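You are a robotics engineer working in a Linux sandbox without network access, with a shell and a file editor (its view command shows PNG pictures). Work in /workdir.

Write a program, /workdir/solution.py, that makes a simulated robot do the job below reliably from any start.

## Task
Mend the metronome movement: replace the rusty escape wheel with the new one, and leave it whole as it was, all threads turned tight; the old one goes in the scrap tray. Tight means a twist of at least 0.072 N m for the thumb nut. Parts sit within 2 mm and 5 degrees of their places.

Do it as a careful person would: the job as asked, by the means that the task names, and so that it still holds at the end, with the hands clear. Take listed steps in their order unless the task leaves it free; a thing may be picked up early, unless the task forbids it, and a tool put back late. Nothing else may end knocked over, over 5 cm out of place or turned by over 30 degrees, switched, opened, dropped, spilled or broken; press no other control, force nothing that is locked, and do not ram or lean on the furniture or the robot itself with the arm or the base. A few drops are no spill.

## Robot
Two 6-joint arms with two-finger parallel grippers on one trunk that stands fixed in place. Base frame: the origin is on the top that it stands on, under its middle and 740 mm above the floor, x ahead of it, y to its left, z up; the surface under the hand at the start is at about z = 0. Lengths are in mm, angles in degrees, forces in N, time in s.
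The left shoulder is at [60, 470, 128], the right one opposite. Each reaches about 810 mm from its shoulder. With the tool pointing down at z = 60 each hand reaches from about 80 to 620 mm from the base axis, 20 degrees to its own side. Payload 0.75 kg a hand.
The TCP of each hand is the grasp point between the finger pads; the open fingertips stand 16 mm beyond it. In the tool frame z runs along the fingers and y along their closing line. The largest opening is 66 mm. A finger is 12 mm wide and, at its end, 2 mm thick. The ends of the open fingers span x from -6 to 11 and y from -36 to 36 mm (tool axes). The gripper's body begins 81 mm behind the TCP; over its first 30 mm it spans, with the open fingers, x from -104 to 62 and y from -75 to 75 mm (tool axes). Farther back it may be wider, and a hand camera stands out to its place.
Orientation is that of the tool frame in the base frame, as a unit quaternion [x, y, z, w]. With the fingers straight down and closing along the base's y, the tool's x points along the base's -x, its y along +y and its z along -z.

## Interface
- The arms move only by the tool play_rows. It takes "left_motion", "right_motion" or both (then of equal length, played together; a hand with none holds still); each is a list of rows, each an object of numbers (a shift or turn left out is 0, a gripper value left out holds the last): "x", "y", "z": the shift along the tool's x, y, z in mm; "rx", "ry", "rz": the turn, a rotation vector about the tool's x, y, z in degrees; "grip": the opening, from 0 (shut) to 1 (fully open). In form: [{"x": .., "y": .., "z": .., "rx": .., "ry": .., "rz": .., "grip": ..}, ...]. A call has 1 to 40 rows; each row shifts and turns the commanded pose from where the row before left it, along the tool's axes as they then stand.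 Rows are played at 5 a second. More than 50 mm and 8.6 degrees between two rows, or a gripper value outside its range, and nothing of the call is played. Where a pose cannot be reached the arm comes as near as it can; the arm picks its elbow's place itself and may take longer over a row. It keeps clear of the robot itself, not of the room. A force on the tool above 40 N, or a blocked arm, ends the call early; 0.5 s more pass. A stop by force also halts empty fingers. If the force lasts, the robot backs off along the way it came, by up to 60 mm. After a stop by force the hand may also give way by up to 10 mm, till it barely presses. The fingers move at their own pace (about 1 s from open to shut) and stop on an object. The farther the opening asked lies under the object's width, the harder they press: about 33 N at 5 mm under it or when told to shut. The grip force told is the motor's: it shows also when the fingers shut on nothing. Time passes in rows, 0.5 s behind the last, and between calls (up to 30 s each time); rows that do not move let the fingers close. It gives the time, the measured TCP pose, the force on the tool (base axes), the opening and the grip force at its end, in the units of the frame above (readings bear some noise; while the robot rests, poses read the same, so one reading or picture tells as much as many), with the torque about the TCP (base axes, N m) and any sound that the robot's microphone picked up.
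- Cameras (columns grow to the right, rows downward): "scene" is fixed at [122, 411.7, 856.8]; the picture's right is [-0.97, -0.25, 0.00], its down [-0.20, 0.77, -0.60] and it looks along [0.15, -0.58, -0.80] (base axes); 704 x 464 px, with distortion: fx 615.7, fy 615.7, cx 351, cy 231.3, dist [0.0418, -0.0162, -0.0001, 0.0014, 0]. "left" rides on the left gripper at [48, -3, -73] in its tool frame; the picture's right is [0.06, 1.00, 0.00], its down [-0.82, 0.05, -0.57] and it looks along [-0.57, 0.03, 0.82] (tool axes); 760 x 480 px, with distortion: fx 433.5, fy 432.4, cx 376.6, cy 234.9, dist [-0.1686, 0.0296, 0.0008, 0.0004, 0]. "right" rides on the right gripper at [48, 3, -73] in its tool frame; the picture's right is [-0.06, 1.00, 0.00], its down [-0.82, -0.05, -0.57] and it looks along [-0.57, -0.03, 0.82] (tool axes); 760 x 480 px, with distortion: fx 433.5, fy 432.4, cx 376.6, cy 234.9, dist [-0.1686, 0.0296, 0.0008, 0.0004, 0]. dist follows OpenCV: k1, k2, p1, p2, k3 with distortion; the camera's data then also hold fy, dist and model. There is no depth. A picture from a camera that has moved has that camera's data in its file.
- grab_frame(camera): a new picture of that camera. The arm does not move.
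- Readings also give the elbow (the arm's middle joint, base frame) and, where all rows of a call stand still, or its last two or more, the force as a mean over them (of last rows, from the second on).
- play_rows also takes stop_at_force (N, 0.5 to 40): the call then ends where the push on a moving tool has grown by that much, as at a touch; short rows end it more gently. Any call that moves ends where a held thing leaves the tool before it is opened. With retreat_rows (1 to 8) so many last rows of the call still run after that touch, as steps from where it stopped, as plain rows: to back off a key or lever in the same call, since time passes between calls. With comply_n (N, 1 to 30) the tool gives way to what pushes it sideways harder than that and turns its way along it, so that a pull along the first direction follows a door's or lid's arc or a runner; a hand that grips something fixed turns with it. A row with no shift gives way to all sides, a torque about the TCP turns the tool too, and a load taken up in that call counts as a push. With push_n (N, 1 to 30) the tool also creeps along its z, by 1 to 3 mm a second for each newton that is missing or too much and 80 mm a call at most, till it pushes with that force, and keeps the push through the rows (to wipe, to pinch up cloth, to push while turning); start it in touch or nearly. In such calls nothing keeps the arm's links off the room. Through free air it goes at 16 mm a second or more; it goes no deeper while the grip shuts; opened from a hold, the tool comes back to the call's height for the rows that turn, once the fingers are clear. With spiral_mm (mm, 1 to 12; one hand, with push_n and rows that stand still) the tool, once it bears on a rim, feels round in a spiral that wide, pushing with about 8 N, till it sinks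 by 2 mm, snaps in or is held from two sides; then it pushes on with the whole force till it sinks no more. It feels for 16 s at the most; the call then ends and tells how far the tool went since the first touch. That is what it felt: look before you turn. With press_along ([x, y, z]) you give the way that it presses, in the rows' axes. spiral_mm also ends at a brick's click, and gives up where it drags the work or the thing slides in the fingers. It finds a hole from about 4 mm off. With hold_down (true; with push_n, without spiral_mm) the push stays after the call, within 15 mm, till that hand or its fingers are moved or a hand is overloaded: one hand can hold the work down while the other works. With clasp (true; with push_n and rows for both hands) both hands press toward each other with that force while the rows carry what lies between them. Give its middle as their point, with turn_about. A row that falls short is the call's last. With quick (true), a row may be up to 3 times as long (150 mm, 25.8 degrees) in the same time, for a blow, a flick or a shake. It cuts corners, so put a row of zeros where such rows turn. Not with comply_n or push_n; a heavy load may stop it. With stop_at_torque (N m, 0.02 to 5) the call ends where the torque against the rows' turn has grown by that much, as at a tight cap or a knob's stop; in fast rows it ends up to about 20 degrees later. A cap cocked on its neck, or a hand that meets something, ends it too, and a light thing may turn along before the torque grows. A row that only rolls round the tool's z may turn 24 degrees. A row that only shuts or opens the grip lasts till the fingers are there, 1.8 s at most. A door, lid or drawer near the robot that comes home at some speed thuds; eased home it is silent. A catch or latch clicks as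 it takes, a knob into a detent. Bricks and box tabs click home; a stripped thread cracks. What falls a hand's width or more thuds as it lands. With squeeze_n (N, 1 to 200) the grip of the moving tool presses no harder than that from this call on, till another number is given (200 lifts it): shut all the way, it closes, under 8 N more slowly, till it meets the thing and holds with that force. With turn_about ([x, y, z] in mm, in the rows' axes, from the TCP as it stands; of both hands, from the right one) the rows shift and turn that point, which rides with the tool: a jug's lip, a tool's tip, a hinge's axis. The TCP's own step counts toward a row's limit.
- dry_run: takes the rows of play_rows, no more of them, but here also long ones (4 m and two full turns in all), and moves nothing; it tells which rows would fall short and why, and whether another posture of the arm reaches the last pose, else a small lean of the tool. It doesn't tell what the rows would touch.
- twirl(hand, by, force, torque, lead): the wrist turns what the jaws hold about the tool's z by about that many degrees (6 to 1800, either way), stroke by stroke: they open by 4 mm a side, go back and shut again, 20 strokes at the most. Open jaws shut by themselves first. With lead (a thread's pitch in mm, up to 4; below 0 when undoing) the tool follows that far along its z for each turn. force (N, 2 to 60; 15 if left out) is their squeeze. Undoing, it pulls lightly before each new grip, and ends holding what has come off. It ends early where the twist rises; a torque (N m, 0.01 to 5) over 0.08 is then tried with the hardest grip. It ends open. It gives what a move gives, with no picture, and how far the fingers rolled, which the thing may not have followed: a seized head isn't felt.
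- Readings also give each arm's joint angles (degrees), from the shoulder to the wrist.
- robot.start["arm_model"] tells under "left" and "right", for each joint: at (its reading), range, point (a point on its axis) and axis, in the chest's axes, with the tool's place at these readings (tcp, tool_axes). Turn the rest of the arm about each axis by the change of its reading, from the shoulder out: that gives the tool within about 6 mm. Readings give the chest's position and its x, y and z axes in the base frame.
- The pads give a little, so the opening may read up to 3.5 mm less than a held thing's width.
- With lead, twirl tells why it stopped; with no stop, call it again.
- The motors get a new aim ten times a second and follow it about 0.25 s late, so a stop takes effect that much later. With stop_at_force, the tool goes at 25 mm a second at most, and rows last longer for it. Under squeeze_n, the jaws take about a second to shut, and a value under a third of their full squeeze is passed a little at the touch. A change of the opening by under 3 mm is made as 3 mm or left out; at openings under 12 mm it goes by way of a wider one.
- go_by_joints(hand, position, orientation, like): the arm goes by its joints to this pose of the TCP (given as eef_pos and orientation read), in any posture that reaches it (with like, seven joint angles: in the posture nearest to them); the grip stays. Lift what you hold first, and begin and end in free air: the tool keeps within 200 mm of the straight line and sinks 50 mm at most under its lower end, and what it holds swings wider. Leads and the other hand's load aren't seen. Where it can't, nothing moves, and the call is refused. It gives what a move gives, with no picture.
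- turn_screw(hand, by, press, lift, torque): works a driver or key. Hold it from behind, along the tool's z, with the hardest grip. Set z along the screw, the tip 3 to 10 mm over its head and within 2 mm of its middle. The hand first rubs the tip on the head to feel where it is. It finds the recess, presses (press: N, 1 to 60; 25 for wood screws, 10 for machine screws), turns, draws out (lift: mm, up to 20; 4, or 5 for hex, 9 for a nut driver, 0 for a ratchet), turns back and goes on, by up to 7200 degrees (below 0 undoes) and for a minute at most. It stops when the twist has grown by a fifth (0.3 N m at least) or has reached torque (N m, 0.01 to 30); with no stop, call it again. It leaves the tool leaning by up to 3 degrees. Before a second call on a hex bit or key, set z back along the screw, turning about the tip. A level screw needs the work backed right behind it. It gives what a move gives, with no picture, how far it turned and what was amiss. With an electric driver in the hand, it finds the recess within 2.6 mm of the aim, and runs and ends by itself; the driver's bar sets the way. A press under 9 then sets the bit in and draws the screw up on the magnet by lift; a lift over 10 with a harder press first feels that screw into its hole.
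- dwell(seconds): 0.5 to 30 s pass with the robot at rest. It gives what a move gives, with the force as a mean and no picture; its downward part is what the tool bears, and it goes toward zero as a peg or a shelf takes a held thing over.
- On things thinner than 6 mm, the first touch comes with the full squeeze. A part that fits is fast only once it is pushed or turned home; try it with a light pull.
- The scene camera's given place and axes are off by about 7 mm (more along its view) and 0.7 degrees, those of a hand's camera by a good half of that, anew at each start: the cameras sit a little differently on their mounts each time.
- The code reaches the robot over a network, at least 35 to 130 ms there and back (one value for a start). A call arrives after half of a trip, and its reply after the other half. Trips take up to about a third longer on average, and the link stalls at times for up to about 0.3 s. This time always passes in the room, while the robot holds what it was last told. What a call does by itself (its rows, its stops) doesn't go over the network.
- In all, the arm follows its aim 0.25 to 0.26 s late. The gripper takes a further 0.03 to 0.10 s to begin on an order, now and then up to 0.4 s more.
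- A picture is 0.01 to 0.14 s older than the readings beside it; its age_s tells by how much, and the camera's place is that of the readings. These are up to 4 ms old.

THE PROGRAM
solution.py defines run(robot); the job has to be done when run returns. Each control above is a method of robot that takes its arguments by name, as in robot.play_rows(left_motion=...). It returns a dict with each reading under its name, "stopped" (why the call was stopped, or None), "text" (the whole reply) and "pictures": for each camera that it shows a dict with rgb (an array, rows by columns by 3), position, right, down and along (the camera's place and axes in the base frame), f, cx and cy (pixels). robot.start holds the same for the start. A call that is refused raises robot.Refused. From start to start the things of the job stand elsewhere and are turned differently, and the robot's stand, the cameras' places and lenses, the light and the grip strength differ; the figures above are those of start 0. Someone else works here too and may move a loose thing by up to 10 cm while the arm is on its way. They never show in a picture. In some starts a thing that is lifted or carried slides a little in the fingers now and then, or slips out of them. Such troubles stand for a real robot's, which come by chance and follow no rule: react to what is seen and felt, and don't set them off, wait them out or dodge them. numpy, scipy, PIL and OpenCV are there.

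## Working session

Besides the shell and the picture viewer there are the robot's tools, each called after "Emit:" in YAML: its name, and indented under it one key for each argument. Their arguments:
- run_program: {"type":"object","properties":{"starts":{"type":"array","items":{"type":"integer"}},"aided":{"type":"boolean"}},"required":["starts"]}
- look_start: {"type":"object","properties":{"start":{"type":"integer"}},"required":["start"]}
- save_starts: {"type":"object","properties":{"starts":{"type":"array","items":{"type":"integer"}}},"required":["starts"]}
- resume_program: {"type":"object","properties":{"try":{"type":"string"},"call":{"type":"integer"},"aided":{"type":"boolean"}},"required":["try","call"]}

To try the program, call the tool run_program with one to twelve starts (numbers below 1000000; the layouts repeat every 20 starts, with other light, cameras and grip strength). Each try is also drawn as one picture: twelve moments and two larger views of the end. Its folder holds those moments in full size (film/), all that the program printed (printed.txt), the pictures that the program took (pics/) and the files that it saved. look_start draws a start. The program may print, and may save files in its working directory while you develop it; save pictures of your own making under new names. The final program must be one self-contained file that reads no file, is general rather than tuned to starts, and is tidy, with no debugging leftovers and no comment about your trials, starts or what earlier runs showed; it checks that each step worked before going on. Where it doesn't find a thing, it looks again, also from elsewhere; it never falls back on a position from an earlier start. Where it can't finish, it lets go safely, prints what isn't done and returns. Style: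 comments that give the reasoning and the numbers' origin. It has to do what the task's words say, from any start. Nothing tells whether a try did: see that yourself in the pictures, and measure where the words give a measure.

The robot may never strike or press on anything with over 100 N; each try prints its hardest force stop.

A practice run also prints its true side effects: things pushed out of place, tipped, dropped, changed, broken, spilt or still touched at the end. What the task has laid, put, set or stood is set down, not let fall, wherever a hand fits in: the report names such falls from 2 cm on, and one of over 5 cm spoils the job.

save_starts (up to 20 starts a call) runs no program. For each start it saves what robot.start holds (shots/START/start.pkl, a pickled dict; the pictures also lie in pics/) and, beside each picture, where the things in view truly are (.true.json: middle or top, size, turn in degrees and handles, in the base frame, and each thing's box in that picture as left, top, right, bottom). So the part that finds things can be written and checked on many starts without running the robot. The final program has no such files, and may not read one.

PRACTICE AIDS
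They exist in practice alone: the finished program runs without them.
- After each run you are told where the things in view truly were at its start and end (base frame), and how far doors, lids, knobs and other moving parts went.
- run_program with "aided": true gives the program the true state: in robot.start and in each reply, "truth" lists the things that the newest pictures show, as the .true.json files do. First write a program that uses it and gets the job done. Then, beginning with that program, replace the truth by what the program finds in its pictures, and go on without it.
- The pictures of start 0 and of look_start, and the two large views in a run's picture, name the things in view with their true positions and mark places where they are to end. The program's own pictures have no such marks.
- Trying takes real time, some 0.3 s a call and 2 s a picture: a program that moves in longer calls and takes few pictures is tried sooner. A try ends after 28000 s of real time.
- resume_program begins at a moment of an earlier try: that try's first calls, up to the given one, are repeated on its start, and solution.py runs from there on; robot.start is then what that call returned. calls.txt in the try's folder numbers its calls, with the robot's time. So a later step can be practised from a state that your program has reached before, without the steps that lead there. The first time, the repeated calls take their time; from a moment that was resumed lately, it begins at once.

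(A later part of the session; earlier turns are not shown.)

```bash
cd /workdir && cat parts/40_find.py parts/60_job.py
```

```text
# --------------------------------------------------------------------------------------
# Finding things: colour suggests places, and the wire model decides.
# --------------------------------------------------------------------------------------

CELL = 2.0                              # mm
# The ground that is searched: from the trunk's foot to as far ahead as the hands reach.
GROUND = np.stack(np.meshgrid(np.arange(100, 500, CELL), np.arange(-450, 450, CELL), BOARD, indexing="ij"), -1)[:, :, 0]


def blurred(image, sigma):
    return cv2.GaussianBlur(np.float32(image), (0, 0), sigma)


def tints(picture):
    """Log green, log red over green and log green over blue. The last two hardly change with the
    light: board 0 and 0.1, wood 0.15 and 0.3, brass 0.25 and 0.8, tray 1 and 0.1, rust 0.4 and 0.35."""
    red, green, blue = np.moveaxis(blurred(picture.log, 1.0), 2, 0)
    return green, red - green, green - blue


def brass(picture):
    """Where it mirrors a lamp, brass is as bright as the camera can tell."""
    _, redness, yellowness = tints(picture)
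    return (yellowness > 0.52) & (redness < 0.48) | (picture.rgb[..., :2].min(axis=2) > 235)


def red(picture):
    _, redness, yellowness = tints(picture)
    return (redness > 0.7) & (yellowness < 0.3)


def rust(picture):
    """The wooden case is as brown as rust, so patches wider than the wheel (65 px from close by) are left out."""
    light, redness, yellowness = tints(picture)
    brown = (np.abs(redness - 0.48) < 0.24) & (np.abs(yellowness - 0.38) < 0.2) & (light < np.median(light))
    wide = cv2.erode(cv2.dilate(np.uint8(brown), np.ones((3, 3))), np.ones((61, 61)), borderValue=0)
    return brown & (cv2.dilate(wide, np.ones((101, 101))) == 0)


def steel(picture):
    """The nuts are as grey as the board, but have edges that run all ways."""
    xx, xy, yy = (blurred(v, 3.5) for v in picture.tensor)
    _, redness, yellowness = tints(picture)
    return ((xx + yy) / 2 - np.hypot((xx - yy) / 2, xy) > (0.6 * picture.EDGE) ** 2) & (redness < 0.2) & (yellowness < 0.3)


def from_above(picture, image):
    """The image laid on the ground, and which cells the picture shows from within half a metre."""
    points = GROUND.reshape(-1, 3)
    shown = np.linalg.norm(points - picture.eye[:3, 3], axis=1) < 500
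    shown[shown] = picture.shows(points[shown])
    shown = cv2.erode(np.uint8(shown).reshape(GROUND.shape[:2]), np.ones((7, 7))) > 0
    return picture.sample(np.float32(image), picture.project(points).reshape(*shown.shape, 2)), shown


def bare_board(picture):
    """Which cells are seen as bare board, and which as something else. The board is the smooth,
    light, greenish grey that fills most of any view near the movement."""
    gx, gy = (cv2.Sobel(blurred(picture.log.mean(axis=2), 1.2), cv2.CV_32F, *d) / 8 for d in ((1, 0), (0, 1)))
    cells, shown = from_above(picture, np.dstack([*tints(picture), cv2.dilate(np.hypot(gx, gy), np.ones((3, 3)))]))
    grey = shown & (cells[..., 1] < 0.09) & (cells[..., 2] < 0.25)
    if grey.sum() < 500:
        return grey & False, grey & False
    usual = np.median(cells[grey], axis=0)
    tint = np.linalg.norm(cv2.medianBlur(cells, 3)[..., 1:3] - usual[1:3], axis=2)
    bare = (tint < 0.1) & (np.abs(cells[..., 0] - usual[0]) < 0.7) & (cells[..., 3] < 0.015 + 1.5 * usual[3])
    return shown & bare, shown & ~bare


class Thing:
    """Something to look for. cue marks the pixels that may show it, share is the least part of its
    edges that must be found, tilts are the ways in which it can lie, and turns the turns about its
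    axis that look different."""

    def __init__(self, name, shape, cue, radius, share, turns, tilts=(0,)):
        self.name, self.shape, self.cue, self.radius = name, shape, cue, radius
        self.share, self.turns, self.tilts = share, turns, tilts
        self.pose = None

    @property
    def middle(self):
        return carry(self.pose, self.shape.pivot)

    def suspects(self, picture):
        """Points on the ground behind patches of the thing's colour and size, the likeliest first."""
        cells, shown = from_above(picture, picture.mask(self.cue))
        size = self.radius / CELL
        patch = blurred(cells * shown, 0.6 * size) - blurred(cells * shown, 1.5 * size)
        peaks = (patch > 0.13) & (patch == cv2.dilate(patch, np.ones((int(2 * size) | 1,) * 2)))
        return GROUND[peaks][np.argsort(-patch[peaks])]

    def coloured(self, pictures, T):
        """The part of the shape's edge points at which the pictures have the thing's colour."""
        values = [picture.mask(self.cue)[v, u] for picture in pictures
                  for u, v in picture.visible(self.shape, T)[1].round().astype(int)]
        return np.sum(values) / max(len(values), 1)

    def credible(self, pictures, fit):
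        """Enough of it is in view, it is neither under the table nor inside a known thing, and it has its colour."""
        core = carry(fit.T, 0.6 * self.shape.corners + 0.4 * self.shape.corners.mean(axis=0))
        inside = np.any([shape.distance(carry(inverse(T), core)) < 0 for shape, T in pictures[0].blockers], axis=0)
        return (fit.shown > max(0.2 * len(self.shape.points), 60) * len(pictures) and self.shape.lowest(fit.T) > -5
                and inside.mean() < 0.3 and self.coloured(pictures, fit.T) > 0.6)

    def guesses(self, picture, point, tilt, ground):
        """Poses at rest at this ground height, in the picture's line of sight to the point at that height."""
        pixel = picture.project((point + (ground - BOARD) * UP)[None])
        for turn in self.turns if tilt == 0 else range(0, 360, 20):
            T = spin(turn) @ pose(rotation((0, tilt, 0)))
            T[2, 3] = ground - self.shape.lowest(T)
            middle = carry(T, self.shape.pivot)
            yield shift(*(picture.ground(pixel, middle[2])[0] - middle)) @ T

    def recognise(self, pictures, point, grounds, tilt, sigma, mm):
        """The best fit within about mm of the point. The first picture sifts the guesses. A small
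        thing's few edges fit many places by chance, so it keeps more of them."""
        first, breadth = pictures[0], 3 + 600 // len(self.shape.points)
        starts = [start for ground in grounds for guess in self.guesses(first, point, tilt, ground)
                  for start in first.slides(self.shape, guess, mm, breadth)]
        fits = [refine([first], self.shape, T, sigma, (5, 3)) for T in starts if self.coloured([first], T) > 0.35]
        fits = sorted(fits, key=lambda fit: -fit.score)[:4 * breadth]
        fits = [refine(pictures, self.shape, fit.T, sigma) for fit in fits]
        fit = best([fit for fit in fits if self.credible(pictures, fit)] + [NO_FIT])
        if tilt and fit.shown:
            fit = best(refine(pictures, self.shape, fit.T @ spin(turn), sigma) for turn in self.turns)
        return fit

    def aslant(self, pictures, T, sigma):
        """The best fit of a flat thing that rests on something else: in the line of sight of a poor
        fit T that has it level, or straight under where it last was."""
        first, heights = pictures[0], range(20, 81, 12)
        pixel = first.project(T[None, :3, 3])
        levels = [pose(T[:3, :3], first.ground(pixel, z)[0]) @ spin(turn) for z in heights for turn in (0, 180)]
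        levels += [shift(z=z - self.pose[2, 3]) @ self.pose for z in heights if self.pose is not None]
        starts = [level @ pose(rotation(rotation((0, 0, way)) @ (lean, 0, 0)))
                  for level in levels for way in range(0, 360, 45) for lean in (10, 26)]
        fits = [refine([first], self.shape, start, sigma, (14, 9, 6, 3)) for start in starts]
        fits = [refine(pictures, self.shape, fit.T, sigma, (12, 9, 7, 5, 4, 3, 2, 2))
                for fit in sorted(fits, key=lambda fit: -fit.score)[:12]]
        return best([fit for fit in fits if self.credible(pictures, fit)] + [NO_FIT])


# --------------------------------------------------------------------------------------
# The job.
# --------------------------------------------------------------------------------------

STROKE = 163.0      # degrees either side of the last joint's middle; it can turn by 175
PITCH = 0.7         # mm a turn, that of an M4 thread
THREAD = 4.0        # mm above its seat at which a nut rests on the start of its thread
LEAN = 25.0         # mm of reach that the hand gains by leaning some 7 degrees


class Job(Bench):
    """Each step can be begun again from whatever a mishap has left."""

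    def __init__(self, robot):
        super().__init__(robot)
        self.tight, self.scrapped = set(), False

    def mend(self):
        self.attempt(self.prepare)
        for part in (*self.nuts[::-1], self.plate):
            self.attempt(self.set_aside, part)
        self.attempt(self.scrap)
        for part in (self.new, self.plate, *self.nuts):
            self.attempt(self.refit, part)
        self.attempt(self.inspect)

    def attempt(self, step, *parts, tries=6):
        for count in range(1, tries + 1):
            try:
                log("STEP", step.__name__, *[p.name for p in parts], count, "t", self.arm.reply["t"])
                checkpoint(self, "_".join([step.__name__, *[str(self.parts.index(p)) for p in parts], str(count)]))
                if count > 1:
                    self.recover()
                return step(*parts)
            except Trouble as trouble:
                log("TROUBLE", trouble)
                if count == tries:
                    raise
                print(f"Trying again: {trouble}.")

    def recover(self):
        """Gets the hand clear, and takes stock. A lost part is looked for first, as it may cover the movement."""
        arm, part = self.arm, self.held
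        lost = part and arm.width < part.width - 4
        if lost:
            part.pose, self.held = arm.tool @ self.hold, None
            part.pose[2, 3] = BOARD
        if not self.held:
            arm.open(arm.width + 9)
        arm.calibration.jolt(2, 2)
        arm.friction.doubt(0.3)
        self.rise()
        if lost:
            self.examine(part, part.middle)
        if self.movement.pose is not None and not self.held:
            with suppress(Trouble):
                self.overlook(1)
        if self.movement.pose is None:
            self.find_movement()

    def over(self, part):
        """The point above a part's place in the movement that the hand must reach."""
        return carry(self.arm.place, (*(part.home + part.grip)[:2], HOVER))

    def prepare(self):
        """Nothing is taken apart before the new wheel and the tray have been seen."""
        if self.movement.pose is None:
            self.arm = self.arms[1]
            self.use(self.arms[0])
        self.use(self.arm_for(*((self.over(nut), 0) for nut in self.nuts)))
        self.find(self.tray)
        self.find(self.new)

    # ---- Taking apart

    def set_aside(self, part):
        """Takes a nut or the plate off, and parks it on the board."""
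        if not part.fitted and not self.held:
            self.find(part)
            if not part.fitted and part.shape.lowest(part.pose) < BOARD + 6 and (part.round or tilt(part.pose) < 4):
                return                              # it has come to lie beside the movement
        if part.fitted:
            self.use(self.arm_for((self.over(part), 0)))
            if part in self.nuts:
                self.unscrew(part)
        spot = self.free_spot(part, [self.arm])
        if not self.held:
            self.draw(part) if part.fitted else self.pick(part)
        self.set_down(spot)

    def reach_for(self, part, yaw, across):
        """Brings the open fingers about a part in the movement."""
        arm = self.arm
        self.assembly()
        self.travel(shift(z=22) @ part.grasp(yaw), part.width + 8)
        self.sight(part)
        arm.move(shift(z=9) @ part.grasp(yaw), 40)
        arm.settle(shift(z=8) @ part.grasp(yaw), across + 0.3, 1.5)
        self.sight()
        arm.move(part.grasp(yaw), 20)
        arm.settle(part.grasp(yaw), across, 0.8)

    def yaw_over(self, part):
        """The first of the part's yaws that the wrist can take there, its middle one for a nut."""
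        arm, point = self.arm, self.over(part)
        if part in self.nuts:
            return arm.bearing(point)
        yaws = [heading(arm.place[:3, 0]) + yaw for yaw in part.yaws]
        return next(yaw for yaw in yaws if abs(wrap(yaw - arm.bearing(point))) < 155)

    def draw(self, part):
        """Lifts a part straight off its pin."""
        arm = self.arm
        self.reach_for(part, self.yaw_over(part), 0.7)
        rise = part.tip + 4 - part.home[2] - part.lift
        self.close(part)
        self.look(None, "held")
        start = arm.tool
        for height in np.linspace(0, rise, int(rise / 12) + 2)[1:]:
            arm.move(shift(z=height) @ start, 15, free=False)
        if arm.tool[2, 3] - start[2, 3] < rise / 3:         # friction alone costs up to 6 mm of the rise
            arm.move(start, 15, free=False)
            self.held, part.fitted = None, True
            raise Trouble(f"{part.name} is held fast")
        arm.calibration.jolt(0.5, 0.5)
        arm.calibration.jolt(0.2, 0.2, Calibration.PLAY)
        self.sight()

    def regrip(self, nut, roll):
        """Opens the fingers, rolls them round the nut, and measures its height."""
        arm = self.arm
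        arm.open(nut.width + 8)
        arm.twist(carry(arm.place, nut.home), roll)
        arm.calibration.jolt(0.2, 0.3)
        self.sight(nut)
        yaw = arm.yaw_for(nut.middle, roll)
        if norm(arm.miss(nut.grasp(yaw), PAD)[:2]) > 4:         # a sideways move might push the nut
            self.reach_for(nut, yaw, 1.2)
        arm.settle(nut.grasp(yaw), 1.2, 1, PAD)

    def turn(self, nut, roll, squeeze, **options):
        """Grips the nut and turns it. Gives the degrees turned, and whether its torque ended the turn."""
        arm = self.arm
        arm.shut(squeeze)
        if abs(arm.width - nut.width + 0.5) > 3:
            raise Trouble(f"the fingers missed {nut.name}")
        before = arm.roll
        stopped = not arm.twist(carry(arm.place, nut.home), roll, free=False, **options)
        nut.lift = np.clip(nut.lift + (arm.roll - before) / 360 * PITCH, 0, THREAD)
        log("turn", nut.name, before, arm.roll, stopped, "w", arm.width, arm.reply[arm.side + "_grip_force"], arm.reply[arm.side + "_ft_torque"])
        return abs(arm.roll - before), stopped

    def unscrew(self, nut):
        """Turns a nut by a good turn more than its thread is long, and until it is seen at its end."""
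        arm = self.arm
        self.reach_for(nut, arm.yaw_for(self.over(nut), -STROKE), 1.2)
        left = THREAD - nut.lift + 0.9
        for _ in range(16):
            seen = nut.lift > THREAD - 0.9
            left -= self.turn(nut, STROKE, 28 if nut.lift < 1 else nut.squeeze)[0] / 360 * PITCH
            left = max(left, 0 if seen else 0.1, THREAD - nut.lift)
            if left <= 0:
                return arm.open(nut.width + 8)
            self.regrip(nut, -STROKE)
        raise Trouble(f"{nut.name} does not come loose")

    def bring(self, part, destination, slack):
        """Gets the part into a hand that reaches the destination with this slack. If no one arm
        reaches both, or a part that is to be fitted lies on its side, it is stood on the board in between."""
        def fit_to_go(T):
            return self.arm.spare(destination()) + slack > 3 and (part is self.old or tilt(T) < UPRIGHT)

        def stage():
            # A leaning hand needs some 170 mm of room beside the movement.
            return self.free_spot(part, [self.arm] if fit_to_go(np.eye(4)) else self.arms, 170)
        for _ in range(5):
            spot = None
            if not self.held:
                if not part.fitted:
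                    self.find(part)
                if part.fitted and part is not self.old:
                    return                          # it has fallen onto its pin
                source = (self.over(part), 0) if part.fitted else (carry(part.pose, part.grip) + PAD[2] * UP, LEAN)
                arm = self.arm_for(source, (destination(), slack))
                if arm is not self.arm:
                    self.use(arm)
                    continue
                spot = None if fit_to_go(part.pose) else stage()
                self.draw(part) if part.fitted else self.pick(part)
            if spot is None and fit_to_go(pose(DOWN) @ self.hold):
                return
            self.set_down(stage() if spot is None else spot)
        raise Trouble(f"{part.name} cannot be taken up as it must")

    def in_tray(self):
        """Finds the tray and looks into it. However the wheel lies, it covers over 200 mm2 with its colour."""
        self.find(self.tray)
        if self.old.fitted or self.held:
            return False
        picture = self.arm.look()
        cells = carry(self.tray.pose, np.mgrid[-46:47, -36:37, TRAY_RIM:TRAY_RIM + 1].reshape(3, -1).T)
        u, v = picture.project(cells[picture.shows(cells)]).round().astype(int).T
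        log("in tray", picture.mask(rust)[v, u].sum(), len(u))
        return picture.mask(rust)[v, u].sum() > 130

    def scrap(self):
        """Sets the rusty wheel down in the tray, 22 mm or more from its walls."""
        def spots():
            return carry(self.tray.pose, [(0, 0, TRAY_FLOOR)] + [(*c, TRAY_FLOOR) for c in box(0, 0, 24, 14)])

        def destination():
            return max(spots() + 31 * UP, key=self.arm.spare)
        self.scrapped = self.in_tray()
        if not self.scrapped:
            self.bring(self.old, destination, 2 * LEAN)
            fit = locate([self.carry_to(spots(), self.tray)], TRAY, self.tray.pose, (3, 1, 0.5, 2), 12)
            log("tray", fit.share, fit.shown, offset(inverse(self.tray.pose) @ fit.T))
            if fit.share < 0.5:
                raise Trouble("the scrap tray is not where it was")
            self.tray.pose = fit.T
            self.put(spots())
            self.scrapped = self.in_tray()
        if not self.scrapped:
            raise Trouble("the rusty wheel is not in the tray")

    # ---- Putting together

    def refit(self, part):
        if not part.fitted:
            self.bring(part, lambda: self.over(part), 0)
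        if self.held:
            self.thread(part)
        if part in self.nuts:
            self.screw_down(part)

    def thread(self, part):
        """Sets the held part over its pin and lowers it. The pin's cone guides it in from 1 mm off;
        if it lands on the tip, it is lifted and tried again, in the end a little to each side."""
        arm = self.arm
        yaw = arm.yaw_for(self.over(part), STROKE) if part in self.nuts else self.yaw_over(part)

        def goal(height, aside=(0, 0)):
            place = carry(arm.place, (*part.home[:2], height)) + rotation((0, 0, yaw)) @ (*aside, 0)
            if part.round:
                return self.standing(hand(place, yaw), place)
            return pose(arm.place[:3, :3], place) @ inverse(self.hold)

        def astray():
            return (inverse(arm.place) @ arm.tool @ self.hold)[:3, 3] - part.home
        if part is self.plate:                      # it hides what is under it, so look from beside
            self.travel(max((goal(part.tip + 14) @ shift(y=y) for y in (-95, 95)), key=lambda T: arm.spare(T[:3, 3])))
            arm.calibration.jolt(0.5, 0.5)
            self.sight()
        self.travel(goal(part.tip + 12))
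        self.sight()
        for aside in ((0, 0), (0, 0), (0, 0), (0.9, 0), (-0.9, 0), (0, 0.9), (0, -0.9), (1.7, 0), (-1.7, 0)):
            arm.move(goal(part.tip + 3.5, aside), 30)
            self.sight()
            arm.settle(arm.raised(goal(part.tip, aside), 2), 0.35, 0.9, self.hold[:3, 3])
            log("hover", part.name, aside, astray() + part.home * UP - part.tip * UP)
            if arm.sink(goal(part.tip - 3.5)[2, 3]) and norm(astray()[:2]) < 1.8 + norm(aside):
                break
            log("blocked", astray() + part.home * UP - part.tip * UP)
            arm.calibration.jolt(0.3, 0.2)
        else:
            raise Trouble(f"{part.name} does not go on its pin")
        rest = part.home[2] + THREAD * (part in self.nuts)
        for height in np.arange(part.tip - 8, rest + 1.5, -8):
            arm.move(goal(height, aside), 12, free=False)
        arm.sink(goal(rest - 2.5)[2, 3])
        log("rest", part.name, astray())
        if astray()[2] + part.home[2] > rest + 2:
            raise Trouble(f"{part.name} does not go down its pin")
        part.lift = rest - part.home[2]
        if part in self.nuts:
            self.held, part.fitted = None, True     # the fingers stay shut for the first turn
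            self.turn(part, -STROKE, 10, press=0.7, stop_at_torque=0.05)
            return
        self.let_go()
        part.fitted = True
        arm.calibration.jolt(0.5, 0.5)
        if part is self.plate:
            for each in self.arms:
                each.calibration.jolt(0.6, 0.5, Calibration.PLAY)
            self.overlook(3)
        self.sight(part)

    def screw_down(self, nut):
        """Runs the nut down with a light grip, and makes the last two turns slowly with a firm one, up
        to 1.6 times the 0.072 N m asked. It is tight once a fresh grip meets that torque at once. A
        grip of 28 N slips at about 0.19 N m, before the thread comes to harm."""
        arm = self.arm
        if norm(carry(arm.tool, PAD) - carry(arm.place @ self.seat(nut), nut.grip)) > 5:
            self.use(self.arm_for((self.over(nut), 0)))
            arm = self.arm
            self.reach_for(nut, arm.yaw_for(self.over(nut), STROKE), 1.2)
        seated = 0
        for _ in range(16):
            self.regrip(nut, STROKE)
            if nut.lift > 1.5:
                self.turn(nut, -STROKE, 10, press=0.7, stop_at_torque=0.05)
                continue
            seated += nut.lift < 0.7
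            turned, stopped = self.turn(nut, -STROKE, 28, pace=6, stop_at_torque=0.115)
            # A weak hand slips before the stop's torque, yet above the one asked.
            if seated and stopped and turned < 40 or seated > 3:
                self.tight.add(nut)
                arm.calibration.jolt(0.2, 0.2, Calibration.PLAY)
                return arm.open(nut.width + 8)
        raise Trouble(f"{nut.name} does not run down")

    def inspect(self):
        """A last look at the tray, and at the nuts. If they are down, so are the plate and the wheel."""
        for nut in self.nuts:
            if nut.fitted:
                self.travel(self.arm.viewing(self.over(nut) + (PLATE_TOP - HOVER) * UP, TRAVEL), OPENING)
                self.sight(nut)
            if not nut.fitted or nut.lift > 1.0:
                self.tight.discard(nut)
                self.refit(nut)
                raise Trouble(f"{nut.name} was not seated")
        self.scrap()

    def undone(self):
        items = [f"{part.name} is not fitted" for part in (self.new, self.plate) if not part.fitted]
        items += [f"{nut.name} is not tightened" for nut in self.nuts if nut not in self.tight]
        return items + ["the rusty wheel is not known to be in the tray"] * (not self.scrapped)

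    def leave(self):
        """Sets down what is held, and takes the hand away."""
        if self.held:
            self.set_down(self.free_spot(self.held, [self.arm]))
        self.arm.open(self.arm.width + 9)
        self.park()


def run(robot):
    job = Job(robot)
    for step in (job.mend, lambda: job.attempt(job.leave, tries=3)):
        try:
            step()
        except Trouble as trouble:
            print(f"Giving up: {trouble}.")
    print("Not done: " + "; ".join(job.undone()) + "." if job.undone() else "The movement is mended.")
```

```bash
cd /workdir && cat parts/50_bench.py
```

```text
# --------------------------------------------------------------------------------------
# The bench: what is where, and how a hand gets about, looks, picks up and puts down.
# --------------------------------------------------------------------------------------

TRAVEL = 122.0      # TCP height at which the fingertips clear the metronome's case, the tallest thing
HOVER = 105.0       # the highest that the TCP must stand upright over the movement
UPRIGHT = 12.0      # degrees within which a part counts as standing; a wheel tips at 11


class Part(Thing):
    """A part that comes out of the movement. home is its place there, and tip the height of the pin
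    that it goes on. The pads hold it at its point grip, across width, with squeeze; over the
    movement the hand has one of the yaws."""

    def __init__(self, *thing, home, tip, grip, width, squeeze, yaws, fitted=True):
        super().__init__(*thing)
        self.home, self.tip, self.grip = np.array(home, float), tip, np.array(grip, float)
        self.width, self.squeeze, self.yaws = width, squeeze, yaws
        self.round = len(self.tilts) > 1
        # While it is on its pin: how far above its home it sits, and how it is turned.
        self.fitted, self.lift, self.turn = fitted, 0.0, 0.0
        self.failed = []                    # the tool's poses in picks that failed

    def grasp(self, yaw, pitch=0.0, lean=(0, 0, 0)):
        """The tool's pose that holds it, with the fingertips 2 mm clear of what it lies on. lean is a
        rotation vector that turns the hand about the grip."""
        point = carry(self.pose, self.grip)
        tool = nudge(np.r_[0, 0, 0, lean], point) @ hand(point, yaw, pitch) @ shift(*-PAD)
        lowest = carry(tool, hand_points(self.width)[0])[:, 2].min()
        return shift(z=max(self.shape.lowest(self.pose) + 2 - lowest, 0)) @ tool


class Bench:
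    """The things, the arm that is at work, and what it holds."""

    def __init__(self, robot):
        self.robot = robot
        self.arms = [Arm(robot, side) for side in ("left", "right")]
        self.held = self.hold = None            # the held part, and its pose in the tool's frame
        # The nuts are gripped clear of the plate, the wheels by their rims at the one yaw (and its
        # opposite) that leaves the fingers room, and the plate by its square knob.
        self.nuts = [Part(f"thumb nut {k + 1}", NUT, steel, 13, 0.56, [0], (0, 90, 180), home=(*stud, NUT_FOOT),
                          tip=STUD_TOP, grip=(0, 0, 8), width=14.5, squeeze=15, yaws=range(0, 360, 15))
                     for k, stud in enumerate(STUDS)]
        self.plate = Part("the front plate", PLATE, brass, 38, 0.6, range(0, 360, 12), home=(0, 0, PLATE_FOOT),
                          tip=STUD_TOP, grip=(*KNOB, 9), width=13.5, squeeze=30, yaws=(0, 180, 90, -90))
        self.old, self.new = (
            Part(name, WHEEL, cue, 12, 0.53, np.arange(0, 90, 7.5), (0, 66, 160), home=(*ESCAPE, WHEEL_FOOT), tip=PIN_TOP,
                 grip=(0, 0, 19), width=23, squeeze=20, yaws=(-65, 115), fitted=cue is rust)
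            for name, cue in (("the rusty wheel", rust), ("the new wheel", brass)))
        self.parts = [*self.nuts, self.plate, self.old, self.new]
        self.tray = Thing("the scrap tray", TRAY, red, 48, 0.55, range(0, 180, 12))
        self.movement = Thing("the movement", FRAME, brass, 45, 0.58, range(0, 360, 12))
        self.around = (self.arms[0].tool[:3, 3] + self.arms[1].tool[:3, 3]) / 2 * (1, 1, 0)

    # ---- Getting about

    def clear(self):
        """The TCP height for going across. A held part, which may slip, is carried just high enough
        to clear the nuts and the plate's knob."""
        if not self.held:
            return TRAVEL
        tool = self.arm.tool
        return KNOB_TOP + 7 + tool[2, 3] - self.held.shape.lowest(tool @ self.hold)

    def travel(self, goal, width=None):
        """Up, across and down to the goal."""
        arm, clear = self.arm, self.clear()
        if goal is None:
            raise Trouble("a place is out of reach")
        self.rise()
        if goal[2, 3] < clear - 6:
            arm.toward(shift(z=clear - goal[2, 3]) @ goal, speed=200, width=width)
        arm.move(goal, 120 if goal[2, 3] < clear - 6 else 200, width)

    def rise(self):
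        arm, clear = self.arm, self.clear()
        if arm.tool[2, 3] < clear - (3 if self.held else 10):
            arm.toward(shift(z=clear - arm.tool[2, 3]) @ arm.tool)

    def park(self):
        """High and to its own side, out of the other arm's way and view."""
        self.travel(hand((300, np.copysign(330, self.arm.chain.points[0, 1]), 250), 0), OPENING)

    def use(self, arm):
        """Changes arms. Each reckons places a little differently; the movement ties the two together."""
        if arm is not self.arm:
            self.park()
            known, self.arm = self.movement.pose, arm
            self.find_movement()
            for thing in (self.tray, *self.parts):
                if thing.pose is not None and known is not None:
                    thing.pose = arm.place @ inverse(known) @ thing.pose

    def arm_for(self, *needs):
        """The arm that best meets all the needs, else the one that best meets the first. A need is a
        point, and the mm by which the upright hand may fall short of it and lean instead. With 6 mm
        to spare the elbow is bent enough for fine moves."""
        def spare(arm, needs):
            return min(min(arm.spare(point) + slack for point, slack in needs), 40)
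        able = [arm for arm in self.arms if spare(arm, needs) > 6]
        return max(able or self.arms, key=lambda arm: spare(arm, needs if able else needs[:1]) + 15 * (arm is self.arm))

    def seat(self, part, x=None):
        """A fitted part's pose in the movement."""
        play = self.arm.calibration.place(x, Calibration.PLAY) if part is self.plate else np.eye(4)
        return play @ shift(*part.home + part.lift * UP) @ spin(part.turn)

    def assembly(self, *without):
        """The shape of the movement as it now is."""
        shape = FRAME
        for part in self.parts:
            if part.fitted:
                part.pose = self.arm.place @ self.seat(part)
                if part not in without:
                    shape = shape.joined(part.shape, self.seat(part))
        return shape

    def things(self, but=None):
        """The shapes and poses of all that is known to stand about."""
        self.movement.shape = self.assembly(but)
        loose = [part for part in self.parts if not part.fitted and part is not self.held]
        return [(thing.shape, thing.pose) for thing in [self.movement, self.tray, *loose]
                if thing is not but and thing.pose is not None]

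    def roomiest(self, options, part):
        """Of (cost, tool pose) the reachable pose that leaves the hand most room, up to 10 mm, and the
        wrist and the elbow far from their ends."""
        things = self.things(part)
        fingers, bulk = hand_points(part.width + 9)
        scored = []
        for cost, goal in options:
            q = None if goal is None else self.arm.solve(goal)
            if q is not None:
                room = min(min(shape.distance(carry(inverse(T) @ goal, fingers)).min(),
                               shape.hull.distance(carry(inverse(T) @ goal, bulk)).min() - 4) for shape, T in things)
                room = min(room, carry(goal, bulk)[:, 2].min() - BOARD, 10)
                if room > -1:
                    scored.append((room - cost - abs(q[5]) / 90 - 0.6 * max(38 - q[2], 0), room, goal))
        if not scored:
            raise Trouble(f"the hand cannot get at {part.name}")
        log("roomiest", part.name, len(scored), max(scored, key=lambda option: option[0])[:2])
        return max(scored, key=lambda option: option[0])[2]

    # ---- Looking

    def look(self, target=None, tag="m"):
        """A picture for finding the target; the held part is measured in it on the way."""
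        picture = self.arm.look()
        snap(self, picture, tag)
        if self.held:
            self.check_hold(picture)
            picture.blockers.append((self.held.shape, self.held.pose))
        picture.blockers += self.things(target)
        return picture

    def tour(self, target, centre):
        """Pictures from 200 mm up of the ground about the centre, in widening rings, and then again
        from another side."""
        for turn in (0, 55):
            for radius, count in ((0, 1), (110, 5), (230, 9)):
                ring = [centre + rotation((0, 0, turn + 360 * k / count)) @ (radius, 0, 0) for k in range(count)]
                for point in sorted(ring, key=self.arm.spare, reverse=True):
                    view = self.arm.viewing(np.r_[np.clip(point[0], 190, 430), point[1], BOARD], 200, turn, 0.55)
                    if view is not None and 130 < point[0] < 490:
                        self.travel(view, None if self.held else OPENING)
                        yield self.look(target, "tour")

    def find_movement(self):
        """Finds the movement from above, and at the first time calibrates the arm on it."""
        arm, movement = self.arm, self.movement
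        movement.pose = None
        for picture in self.tour(movement, self.around):
            for point in movement.suspects(picture)[:3] if arm.seated else ():
                fit = movement.recognise([picture], point, [BOARD], 0, (20, 15, 4, 8), 40)
                log("movement?", point, fit.share, fit.shown, fit.T[:3, 3])
                if fit.share > movement.share and fit.shown > 300:
                    arm.calibration.x[Calibration.PLACE] = *fit.T[:2, 3], heading(fit.T[:3, 0])
                    arm.calibration.jolt(20, 6)
                    self.learn(picture, fit, NO_FIT)
                    return self.overlook(2 if arm.trained else 5)
        raise Trouble("the movement is not to be seen")

    def overlook(self, count):
        """Close looks at the movement. Different rolls and leans tell the joints' errors apart."""
        arm = self.arm
        views = [(150, 20, 0, 0), (120, 110, 0, 0), (120, -70, 0, 0), (125, 0, 18, -8), (115, 50, 0, 12)]
        for height, turn, outward, sideways in views[:count]:
            middle = self.movement.middle
            view = hand((*middle[:2], height), arm.bearing(middle) + turn) @ shift(0.15 * (height - middle[2]))
            self.travel(arm.within_reach(arm.leaned(view, middle, outward, sideways), middle))
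            self.sight()
        arm.trained = True

    def expected(self, picture):
        """The movement's pose, as the picture would have it under a calibration x."""
        calibration, q, eye = self.arm.calibration, self.arm.q, picture.eye
        return lambda x: eye @ inverse(calibration.eye(q, x)) @ calibration.place(x)

    def learn(self, picture, frame, plate):
        """Takes in the fits of the frame and of the plate on it."""
        calibration, expected = self.arm.calibration, self.expected(picture)
        floor = (0.08, 0.08, 0.2, 0.12, 0.12, 0.06)
        calibration.learn(expected, frame, FRAME.pivot, floor)
        if plate.shown:
            calibration.learn(lambda x: expected(x) @ self.seat(self.plate, x), plate, PLATE.pivot, floor)
        self.movement.pose = self.arm.place
        self.around = self.movement.middle
        picture.eye = self.arm.eye

    def sight(self, part=None):
        """Looks at the movement, and so learns where the hand truly is beside it. A part in it
        whose height is in doubt is left out of the model and then measured."""
        arm = self.arm
        picture = self.look(self.movement)
        shape, T, others = self.assembly(part), arm.place, picture.blockers
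        picture.blockers = blockers = others + ([(part.shape, part.pose)] if part else [])
        sigma = np.maximum(2 * arm.calibration.spread(self.expected(picture), shape.pivot), (1, 1, 0.5, 0.5))
        fit = locate([picture], shape, T, sigma, 2 * sigma[:2].max())
        if fit.share < 0.62 and fit.shown > 80:
            fit = best([fit] + [locate([picture], shape, T @ nudge((0, 0, z, 0, 0, turn), shape.pivot),
                                       np.maximum(sigma, (8, 2, 1, 4)), 25)
                                for z in (-sigma[1], sigma[1]) for turn in (-6, 0, 6)])
        moved = by_kind(offset(inverse(T) @ fit.T, shape.pivot))
        log("sight", fit.share, fit.shown, "sigma", sigma, "moved", moved, "play", arm.calibration.x[Calibration.PLAY])
        if fit.shown > 80:
            if fit.share < 0.5:
                self.movement.pose = None
                raise Trouble("the movement is not where it was")
            if np.any(moved > 1.5 * sigma):
                arm.calibration.jolt(moved[0], moved[3])
            plate = NO_FIT
            if self.plate.fitted and part is not self.plate:
                frame, lid = self.assembly(part, self.plate), fit.T @ self.seat(self.plate)
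                picture.blockers = blockers + [(frame, fit.T)]
                plate = refine([picture], PLATE, lid, (1, 1, 0.5, 1), (4, 3, 2, 2))
                picture.blockers = blockers + [(PLATE, lid)]
                fit = refine([picture], frame, fit.T, (1, 1, 0.5, 1), (4, 3, 2, 2))
            self.learn(picture, fit, plate)
        picture.blockers = others
        if part:
            self.gauge(picture, part)
        self.assembly()

    def gauge(self, picture, part):
        """Measures how high a part sits on its pin. One picture cannot tell height from distance, so
        the part is taken to be on the pin's axis, but for some leeway across the view."""
        T = self.arm.place @ self.seat(part)
        across = unit(picture.eye[:3, 0] * (1, 1, 0))
        sigma = (0.5, 3, 1, 1) if part is self.plate else (0.15, 3, 0.1, 3)
        fit = best(refine([picture], part.shape, shift(*aside * across + z * UP) @ T @ spin(turn), sigma, (4, 3, 2, 2))
                   for z in (-2, 0, 2) for aside in (-0.7, 0, 0.7) for turn in (part.turns if part.round else [0]))
        log("gauge", part.name, fit.share, fit.shown, offset(inverse(self.arm.place @ shift(*part.home)) @ fit.T))
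        if fit.share < 0.45:
            part.pose, part.fitted = T, False
            raise Trouble(f"{part.name} is not on its pin")
        part.lift += (inverse(T) @ fit.T)[2, 3]
        if part.round:
            part.turn += heading((inverse(T) @ fit.T)[:3, 0])
        if part not in self.nuts:
            # On anything but its seat, a wheel or the plate would sit at least 2 mm higher.
            if part.lift > 1.5:
                part.pose, part.fitted = fit.T, False
                raise Trouble(f"{part.name} is not down on its seat")
            part.lift = 0.0

    def find(self, thing):
        """Finds a loose thing: first where it last was, then all about, with either arm."""
        centre = self.around if thing.pose is None else thing.middle
        if thing.pose is not None and self.examine(thing, centre):
            return
        for arm in [self.arm] + [arm for arm in self.arms if arm is not self.arm and not self.held]:
            self.use(arm)
            tried = []
            for picture in self.tour(thing, centre):
                fresh = [point for point in thing.suspects(picture) if all(norm(point - other) > 25 for other in tried)]
                tried += fresh[:2]
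                if any(self.examine(thing, point) for point in fresh[:2]):
                    return
        raise Trouble(f"{thing.name} is not to be found")

    def examine(self, thing, point):
        """Two close looks at the point, from sides where the movement does not hide it. True if the
        thing is there."""
        arm, pictures = self.arm, []
        for turn in (40, -40, 100, -100, 150, -150):
            view = arm.viewing(point, TRAVEL + thing.radius, turn)
            if view is None or len(pictures) == 2:
                continue
            back = inverse(arm.place)
            aim, eye = carry(back, [point + 5 * UP]), carry(back, (view @ arm.calibration.mount())[:3, 3])
            self.things(thing)
            if self.movement.shape.distance(aim)[0] < 8 or not self.movement.shape.hides(aim, eye, 5)[0]:
                self.travel(view, None if self.held else OPENING)
                pictures.append(self.look(thing, "examine"))
        if not pictures:
            return False
        ring = point + 5 * UP + rotation(np.outer(range(0, 360, 30), UP)) @ (thing.radius, 0, 0)
        pictures.sort(key=lambda picture: -np.sum(picture.shows(ring)))
        fit = self.identify(thing, pictures, point)
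        log("examined", thing.name, point, fit.share, fit.shown, fit.T[:3, 3], tilt(fit.T), heading(fit.T[:3, 0]), thing.coloured(pictures, fit.T))
        if fit.share < thing.share:
            return False
        thing.pose = fit.T
        if thing in self.parts:
            at = inverse(arm.place) @ fit.T
            miss = at[:3, 3] - thing.home
            if norm(miss[:2]) < 2.5 and miss[2] < (5.5 if thing in self.nuts else 1.5) and tilt(at) < UPRIGHT:
                thing.fitted, thing.lift = True, max(miss[2], 0) * (thing in self.nuts)
        return True

    def identify(self, thing, pictures, point):
        """The best fit of the thing near the point: as it last lay, or in any way that it can lie, on
        the board, the table, the tray's floor or a level of the movement."""
        upright, toppled = (5, 2, 0.5, 6), (5, 3, 8, 8)
        grounds = [BOARD, 0, BOARD + TRAY_FLOOR] + [30, 45, PLATE_TOP] * (norm((point - self.around)[:2]) < 80)
        fit = NO_FIT
        if thing.pose is not None:
            fit = locate(pictures, thing.shape, thing.pose, upright if tilt(thing.pose) < 3 else toppled, 20, 3)
            fit = fit if thing.credible(pictures, fit) else NO_FIT
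        for lean in thing.tilts:
            # A nut or a wheel fits fairly well the wrong way up too, so all its ways are compared.
            if len(thing.tilts) > 1 or fit.share < thing.share + 0.1:
                fit = best([fit, thing.recognise(pictures, point, grounds, lean, toppled if lean else upright, 30)])
        if thing is self.plate and fit.share < 0.72:
            fit = best([fit, thing.aslant(pictures, fit.T, toppled)])
        return fit

    def free_spot(self, part, arms, away=0):
        """A point on the bare board, about this far away from the movement, with room for the part and
        the open fingers, that these arms reach. Room for the plate is kept while it is still to be parked."""
        bare, taken = np.zeros((2, *GROUND.shape[:2]), bool)
        points = GROUND.reshape(-1, 3)
        far = np.max([np.linalg.norm(points - arm.chain.points[0], axis=1) for arm in arms], axis=0)
        cost = np.where(far < 555, np.abs(np.linalg.norm(points - self.around, axis=1) - away) + 0.3 * far, np.inf)
        waiting = [self.plate] * (self.plate.fitted and self.old.fitted and part is not self.plate) + [part]
        for count, picture in enumerate(self.tour(None, self.around)):
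            seen = bare_board(picture)
            bare, taken = bare | seen[0], taken | seen[1]
            room = CELL * cv2.distanceTransform(np.uint8(bare & ~taken), cv2.DIST_L2, 5).ravel()
            for thing in waiting:
                size = 60 if thing is self.plate else 28
                costs = np.where(room > size, cost, np.inf)
                spot = points[costs.argmin()]
                if np.isfinite(costs.min()):
                    room = np.minimum(room, np.linalg.norm(points - spot, axis=1) - size)
                elif thing is part or count < 4:
                    break
            else:
                log("spot", part.name, count, spot)
                return spot
        raise Trouble(f"there is no room for {part.name}")

    # ---- Picking up and putting down

    def close(self, part):
        """Shuts the fingers on the part. They centre it, and square the plate's knob."""
        arm = self.arm
        arm.shut(part.squeeze)
        if not -3.5 < arm.width - part.width < 2:
            arm.open(part.width + 8)
            raise Trouble(f"the fingers missed {part.name}")
        hold = inverse(arm.tool) @ part.pose
        self.held, self.hold, part.fitted = part, shift(y=-carry(hold, part.grip)[1]) @ hold, False
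        self.closed = self.hold

    def check_hold(self, picture):
        """Measures the held part in the fingers."""
        part, tool = self.held, self.arm.tool
        if self.arm.width < part.width - 4:
            raise Trouble(f"{part.name} has slipped out")
        tight = locate([picture], part.shape, tool @ self.closed, (1, 0.3, 0.5, 3), 3)
        wide = locate([picture], part.shape, tool @ self.hold, (3, 3, 6, 3), 6, 3)
        log("hold", part.name, self.arm.width, "tight", tight.share, tight.shown, offset(inverse(tool @ self.closed) @ tight.T, part.grip), "wide", wide.share, offset(inverse(tool @ self.closed) @ wide.T, part.grip))
        part.pose = wide.T if wide.share > tight.share + 0.1 else tight.T
        self.hold = inverse(tool) @ part.pose

    def let_go(self):
        """Opens the fingers, and draws them back along their length."""
        arm, part = self.arm, self.held
        part.pose, self.held = arm.tool @ self.hold, None
        arm.open(part.width + 8)
        arm.toward(arm.tool @ shift(z=-24), speed=40)

    def grasps(self, part):
        """The costs and tool poses of the ways to take a loose part."""
        axis, leaning, turned = part.pose[:3, 2], tilt(part.pose), heading(part.pose[:3, 0])
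        if not part.round:                  # square to the plate's knob, even if it lies aslant
            return [(cost + abs(pitch), part.grasp(turned + yaw, pitch, rotvec(swing(UP, axis))))
                    for cost, yaw in enumerate(part.yaws) for pitch in (0, -4, 4, -8, 8, -16, 16, -24)]
        if leaning < UPRIGHT:               # best so that a wheel goes in turned as the old one was
            return [(2 * (k % 6 > 0) - pitch, part.grasp(turned + part.yaws[0] + 15 * k, pitch))
                    for k in range(24) for pitch in (0, -4, -8, -16, -24)]
        # A toppled part is taken across a diameter, best the level one, with the hand leaning halfway
        # toward its axis: the other half is made up in setting it down.
        return [(abs(pitch - min(leaning / 2, 36)) / 3 + abs(roll) / 2, part.grasp(way + yaw, side * pitch, roll * axis))
                for way in ([heading(axis)] if leaning < 172 else range(0, 360, 30))
                for yaw, side in ((0, 1), (180, -1)) for pitch in (36, 30, 20, 10, 0, -12, -24)
                for roll in ((0, -10, 10, -20, 20) if 45 < leaning < 135 else (0,))]

    def pick(self, part):
        """Picks up a loose part that has just been found."""
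        def likeness(T):
            return sum((T[:3, 1] @ other[:3, 1]) ** 4 * (T[:3, 2] @ other[:3, 2]) ** 20 for other in part.failed)
        arm = self.arm
        # What spoilt a pick may be something unknown, such as a peg, so the next try comes from elsewhere.
        goal = self.roomiest([(cost + 8 * likeness(T), T) for cost, T in self.grasps(part)], part)
        part.failed.append(goal)
        grasp = inverse(part.pose) @ goal
        self.travel(arm.within_reach(part.pose @ grasp @ shift(z=-32)), part.width + 9)
        for back, speed in ((9, 60), (0, 30)):
            fit = locate([self.look(part, "pick")], part.shape, part.pose, (3, 0.4, 0.4, 3), 5, 3)
            log("pick", part.name, fit.share, fit.shown, offset(inverse(part.pose) @ fit.T))
            if fit.share < 0.42:
                raise Trouble(f"{part.name} is not where it was")
            part.pose = fit.T
            arm.move(part.pose @ grasp @ shift(z=-back), speed)
        arm.settle(part.pose @ grasp, 0.7, 0.8)
        self.close(part)
        part.failed.clear()
        self.look(None, "held")
        arm.toward(shift(z=15) @ arm.tool, speed=30, free=False)

    def standing(self, tool, point):
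        """The tool's pose, turned from this one by 38 degrees at most (its body must clear the board),
        that stands the held part upright on the point."""
        T = tool @ self.hold
        T = pose(rotation(unit(np.cross(T[:3, 2], UP)) * min(tilt(T), 38))) @ T
        return shift(*point[:2] - T[:2, 3], point[2] - self.held.shape.lowest(T)) @ T @ inverse(self.hold)

    def above(self, points):
        """The tool's pose that holds the part 7 mm above the best of these points."""
        arm, options = self.arm, []
        for k, point in enumerate(points):
            for yaw in range(0, 360, 20):
                upright = self.standing(hand(point, yaw), point)
                goal = arm.within_reach(shift(z=7) @ upright, point)
                if goal is not None:
                    turn = norm(rotvec(goal[:3, :3] @ arm.tool[:3, :3].T))
                    cost = k / 4 + turn / 60 + angle_between(goal[:3, 2], upright[:3, 2])
                    if tilt(goal @ self.hold) > 30:     # it will lie, and be taken again from the other side
                        cost += 8 * (arm.solve(nudge((0, 0, 0, 0, 0, 180), point) @ goal) is None)
                    options.append((cost, goal))
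        return self.roomiest(options, self.held)

    def carry_to(self, points, target=None):
        """Carries the held part across to above these points, and takes a picture."""
        goal = self.above(points)
        self.travel(self.arm.within_reach(shift(z=self.clear() - goal[2, 3]) @ goal))
        return self.look(target, "carry")

    def put(self, points):
        """Sets the held part down on one of the points, which it has been carried to."""
        arm, above = self.arm, self.above(points)
        arm.move(above, 100)
        arm.settle(above, 4, 5)
        arm.sink(above[2, 3] - 5, 4)            # this far, only friction can hold the arm up
        arm.sink(above[2, 3] - 10, 1)
        self.let_go()

    def set_down(self, spot):
        self.carry_to([spot])
        self.put([spot])
```

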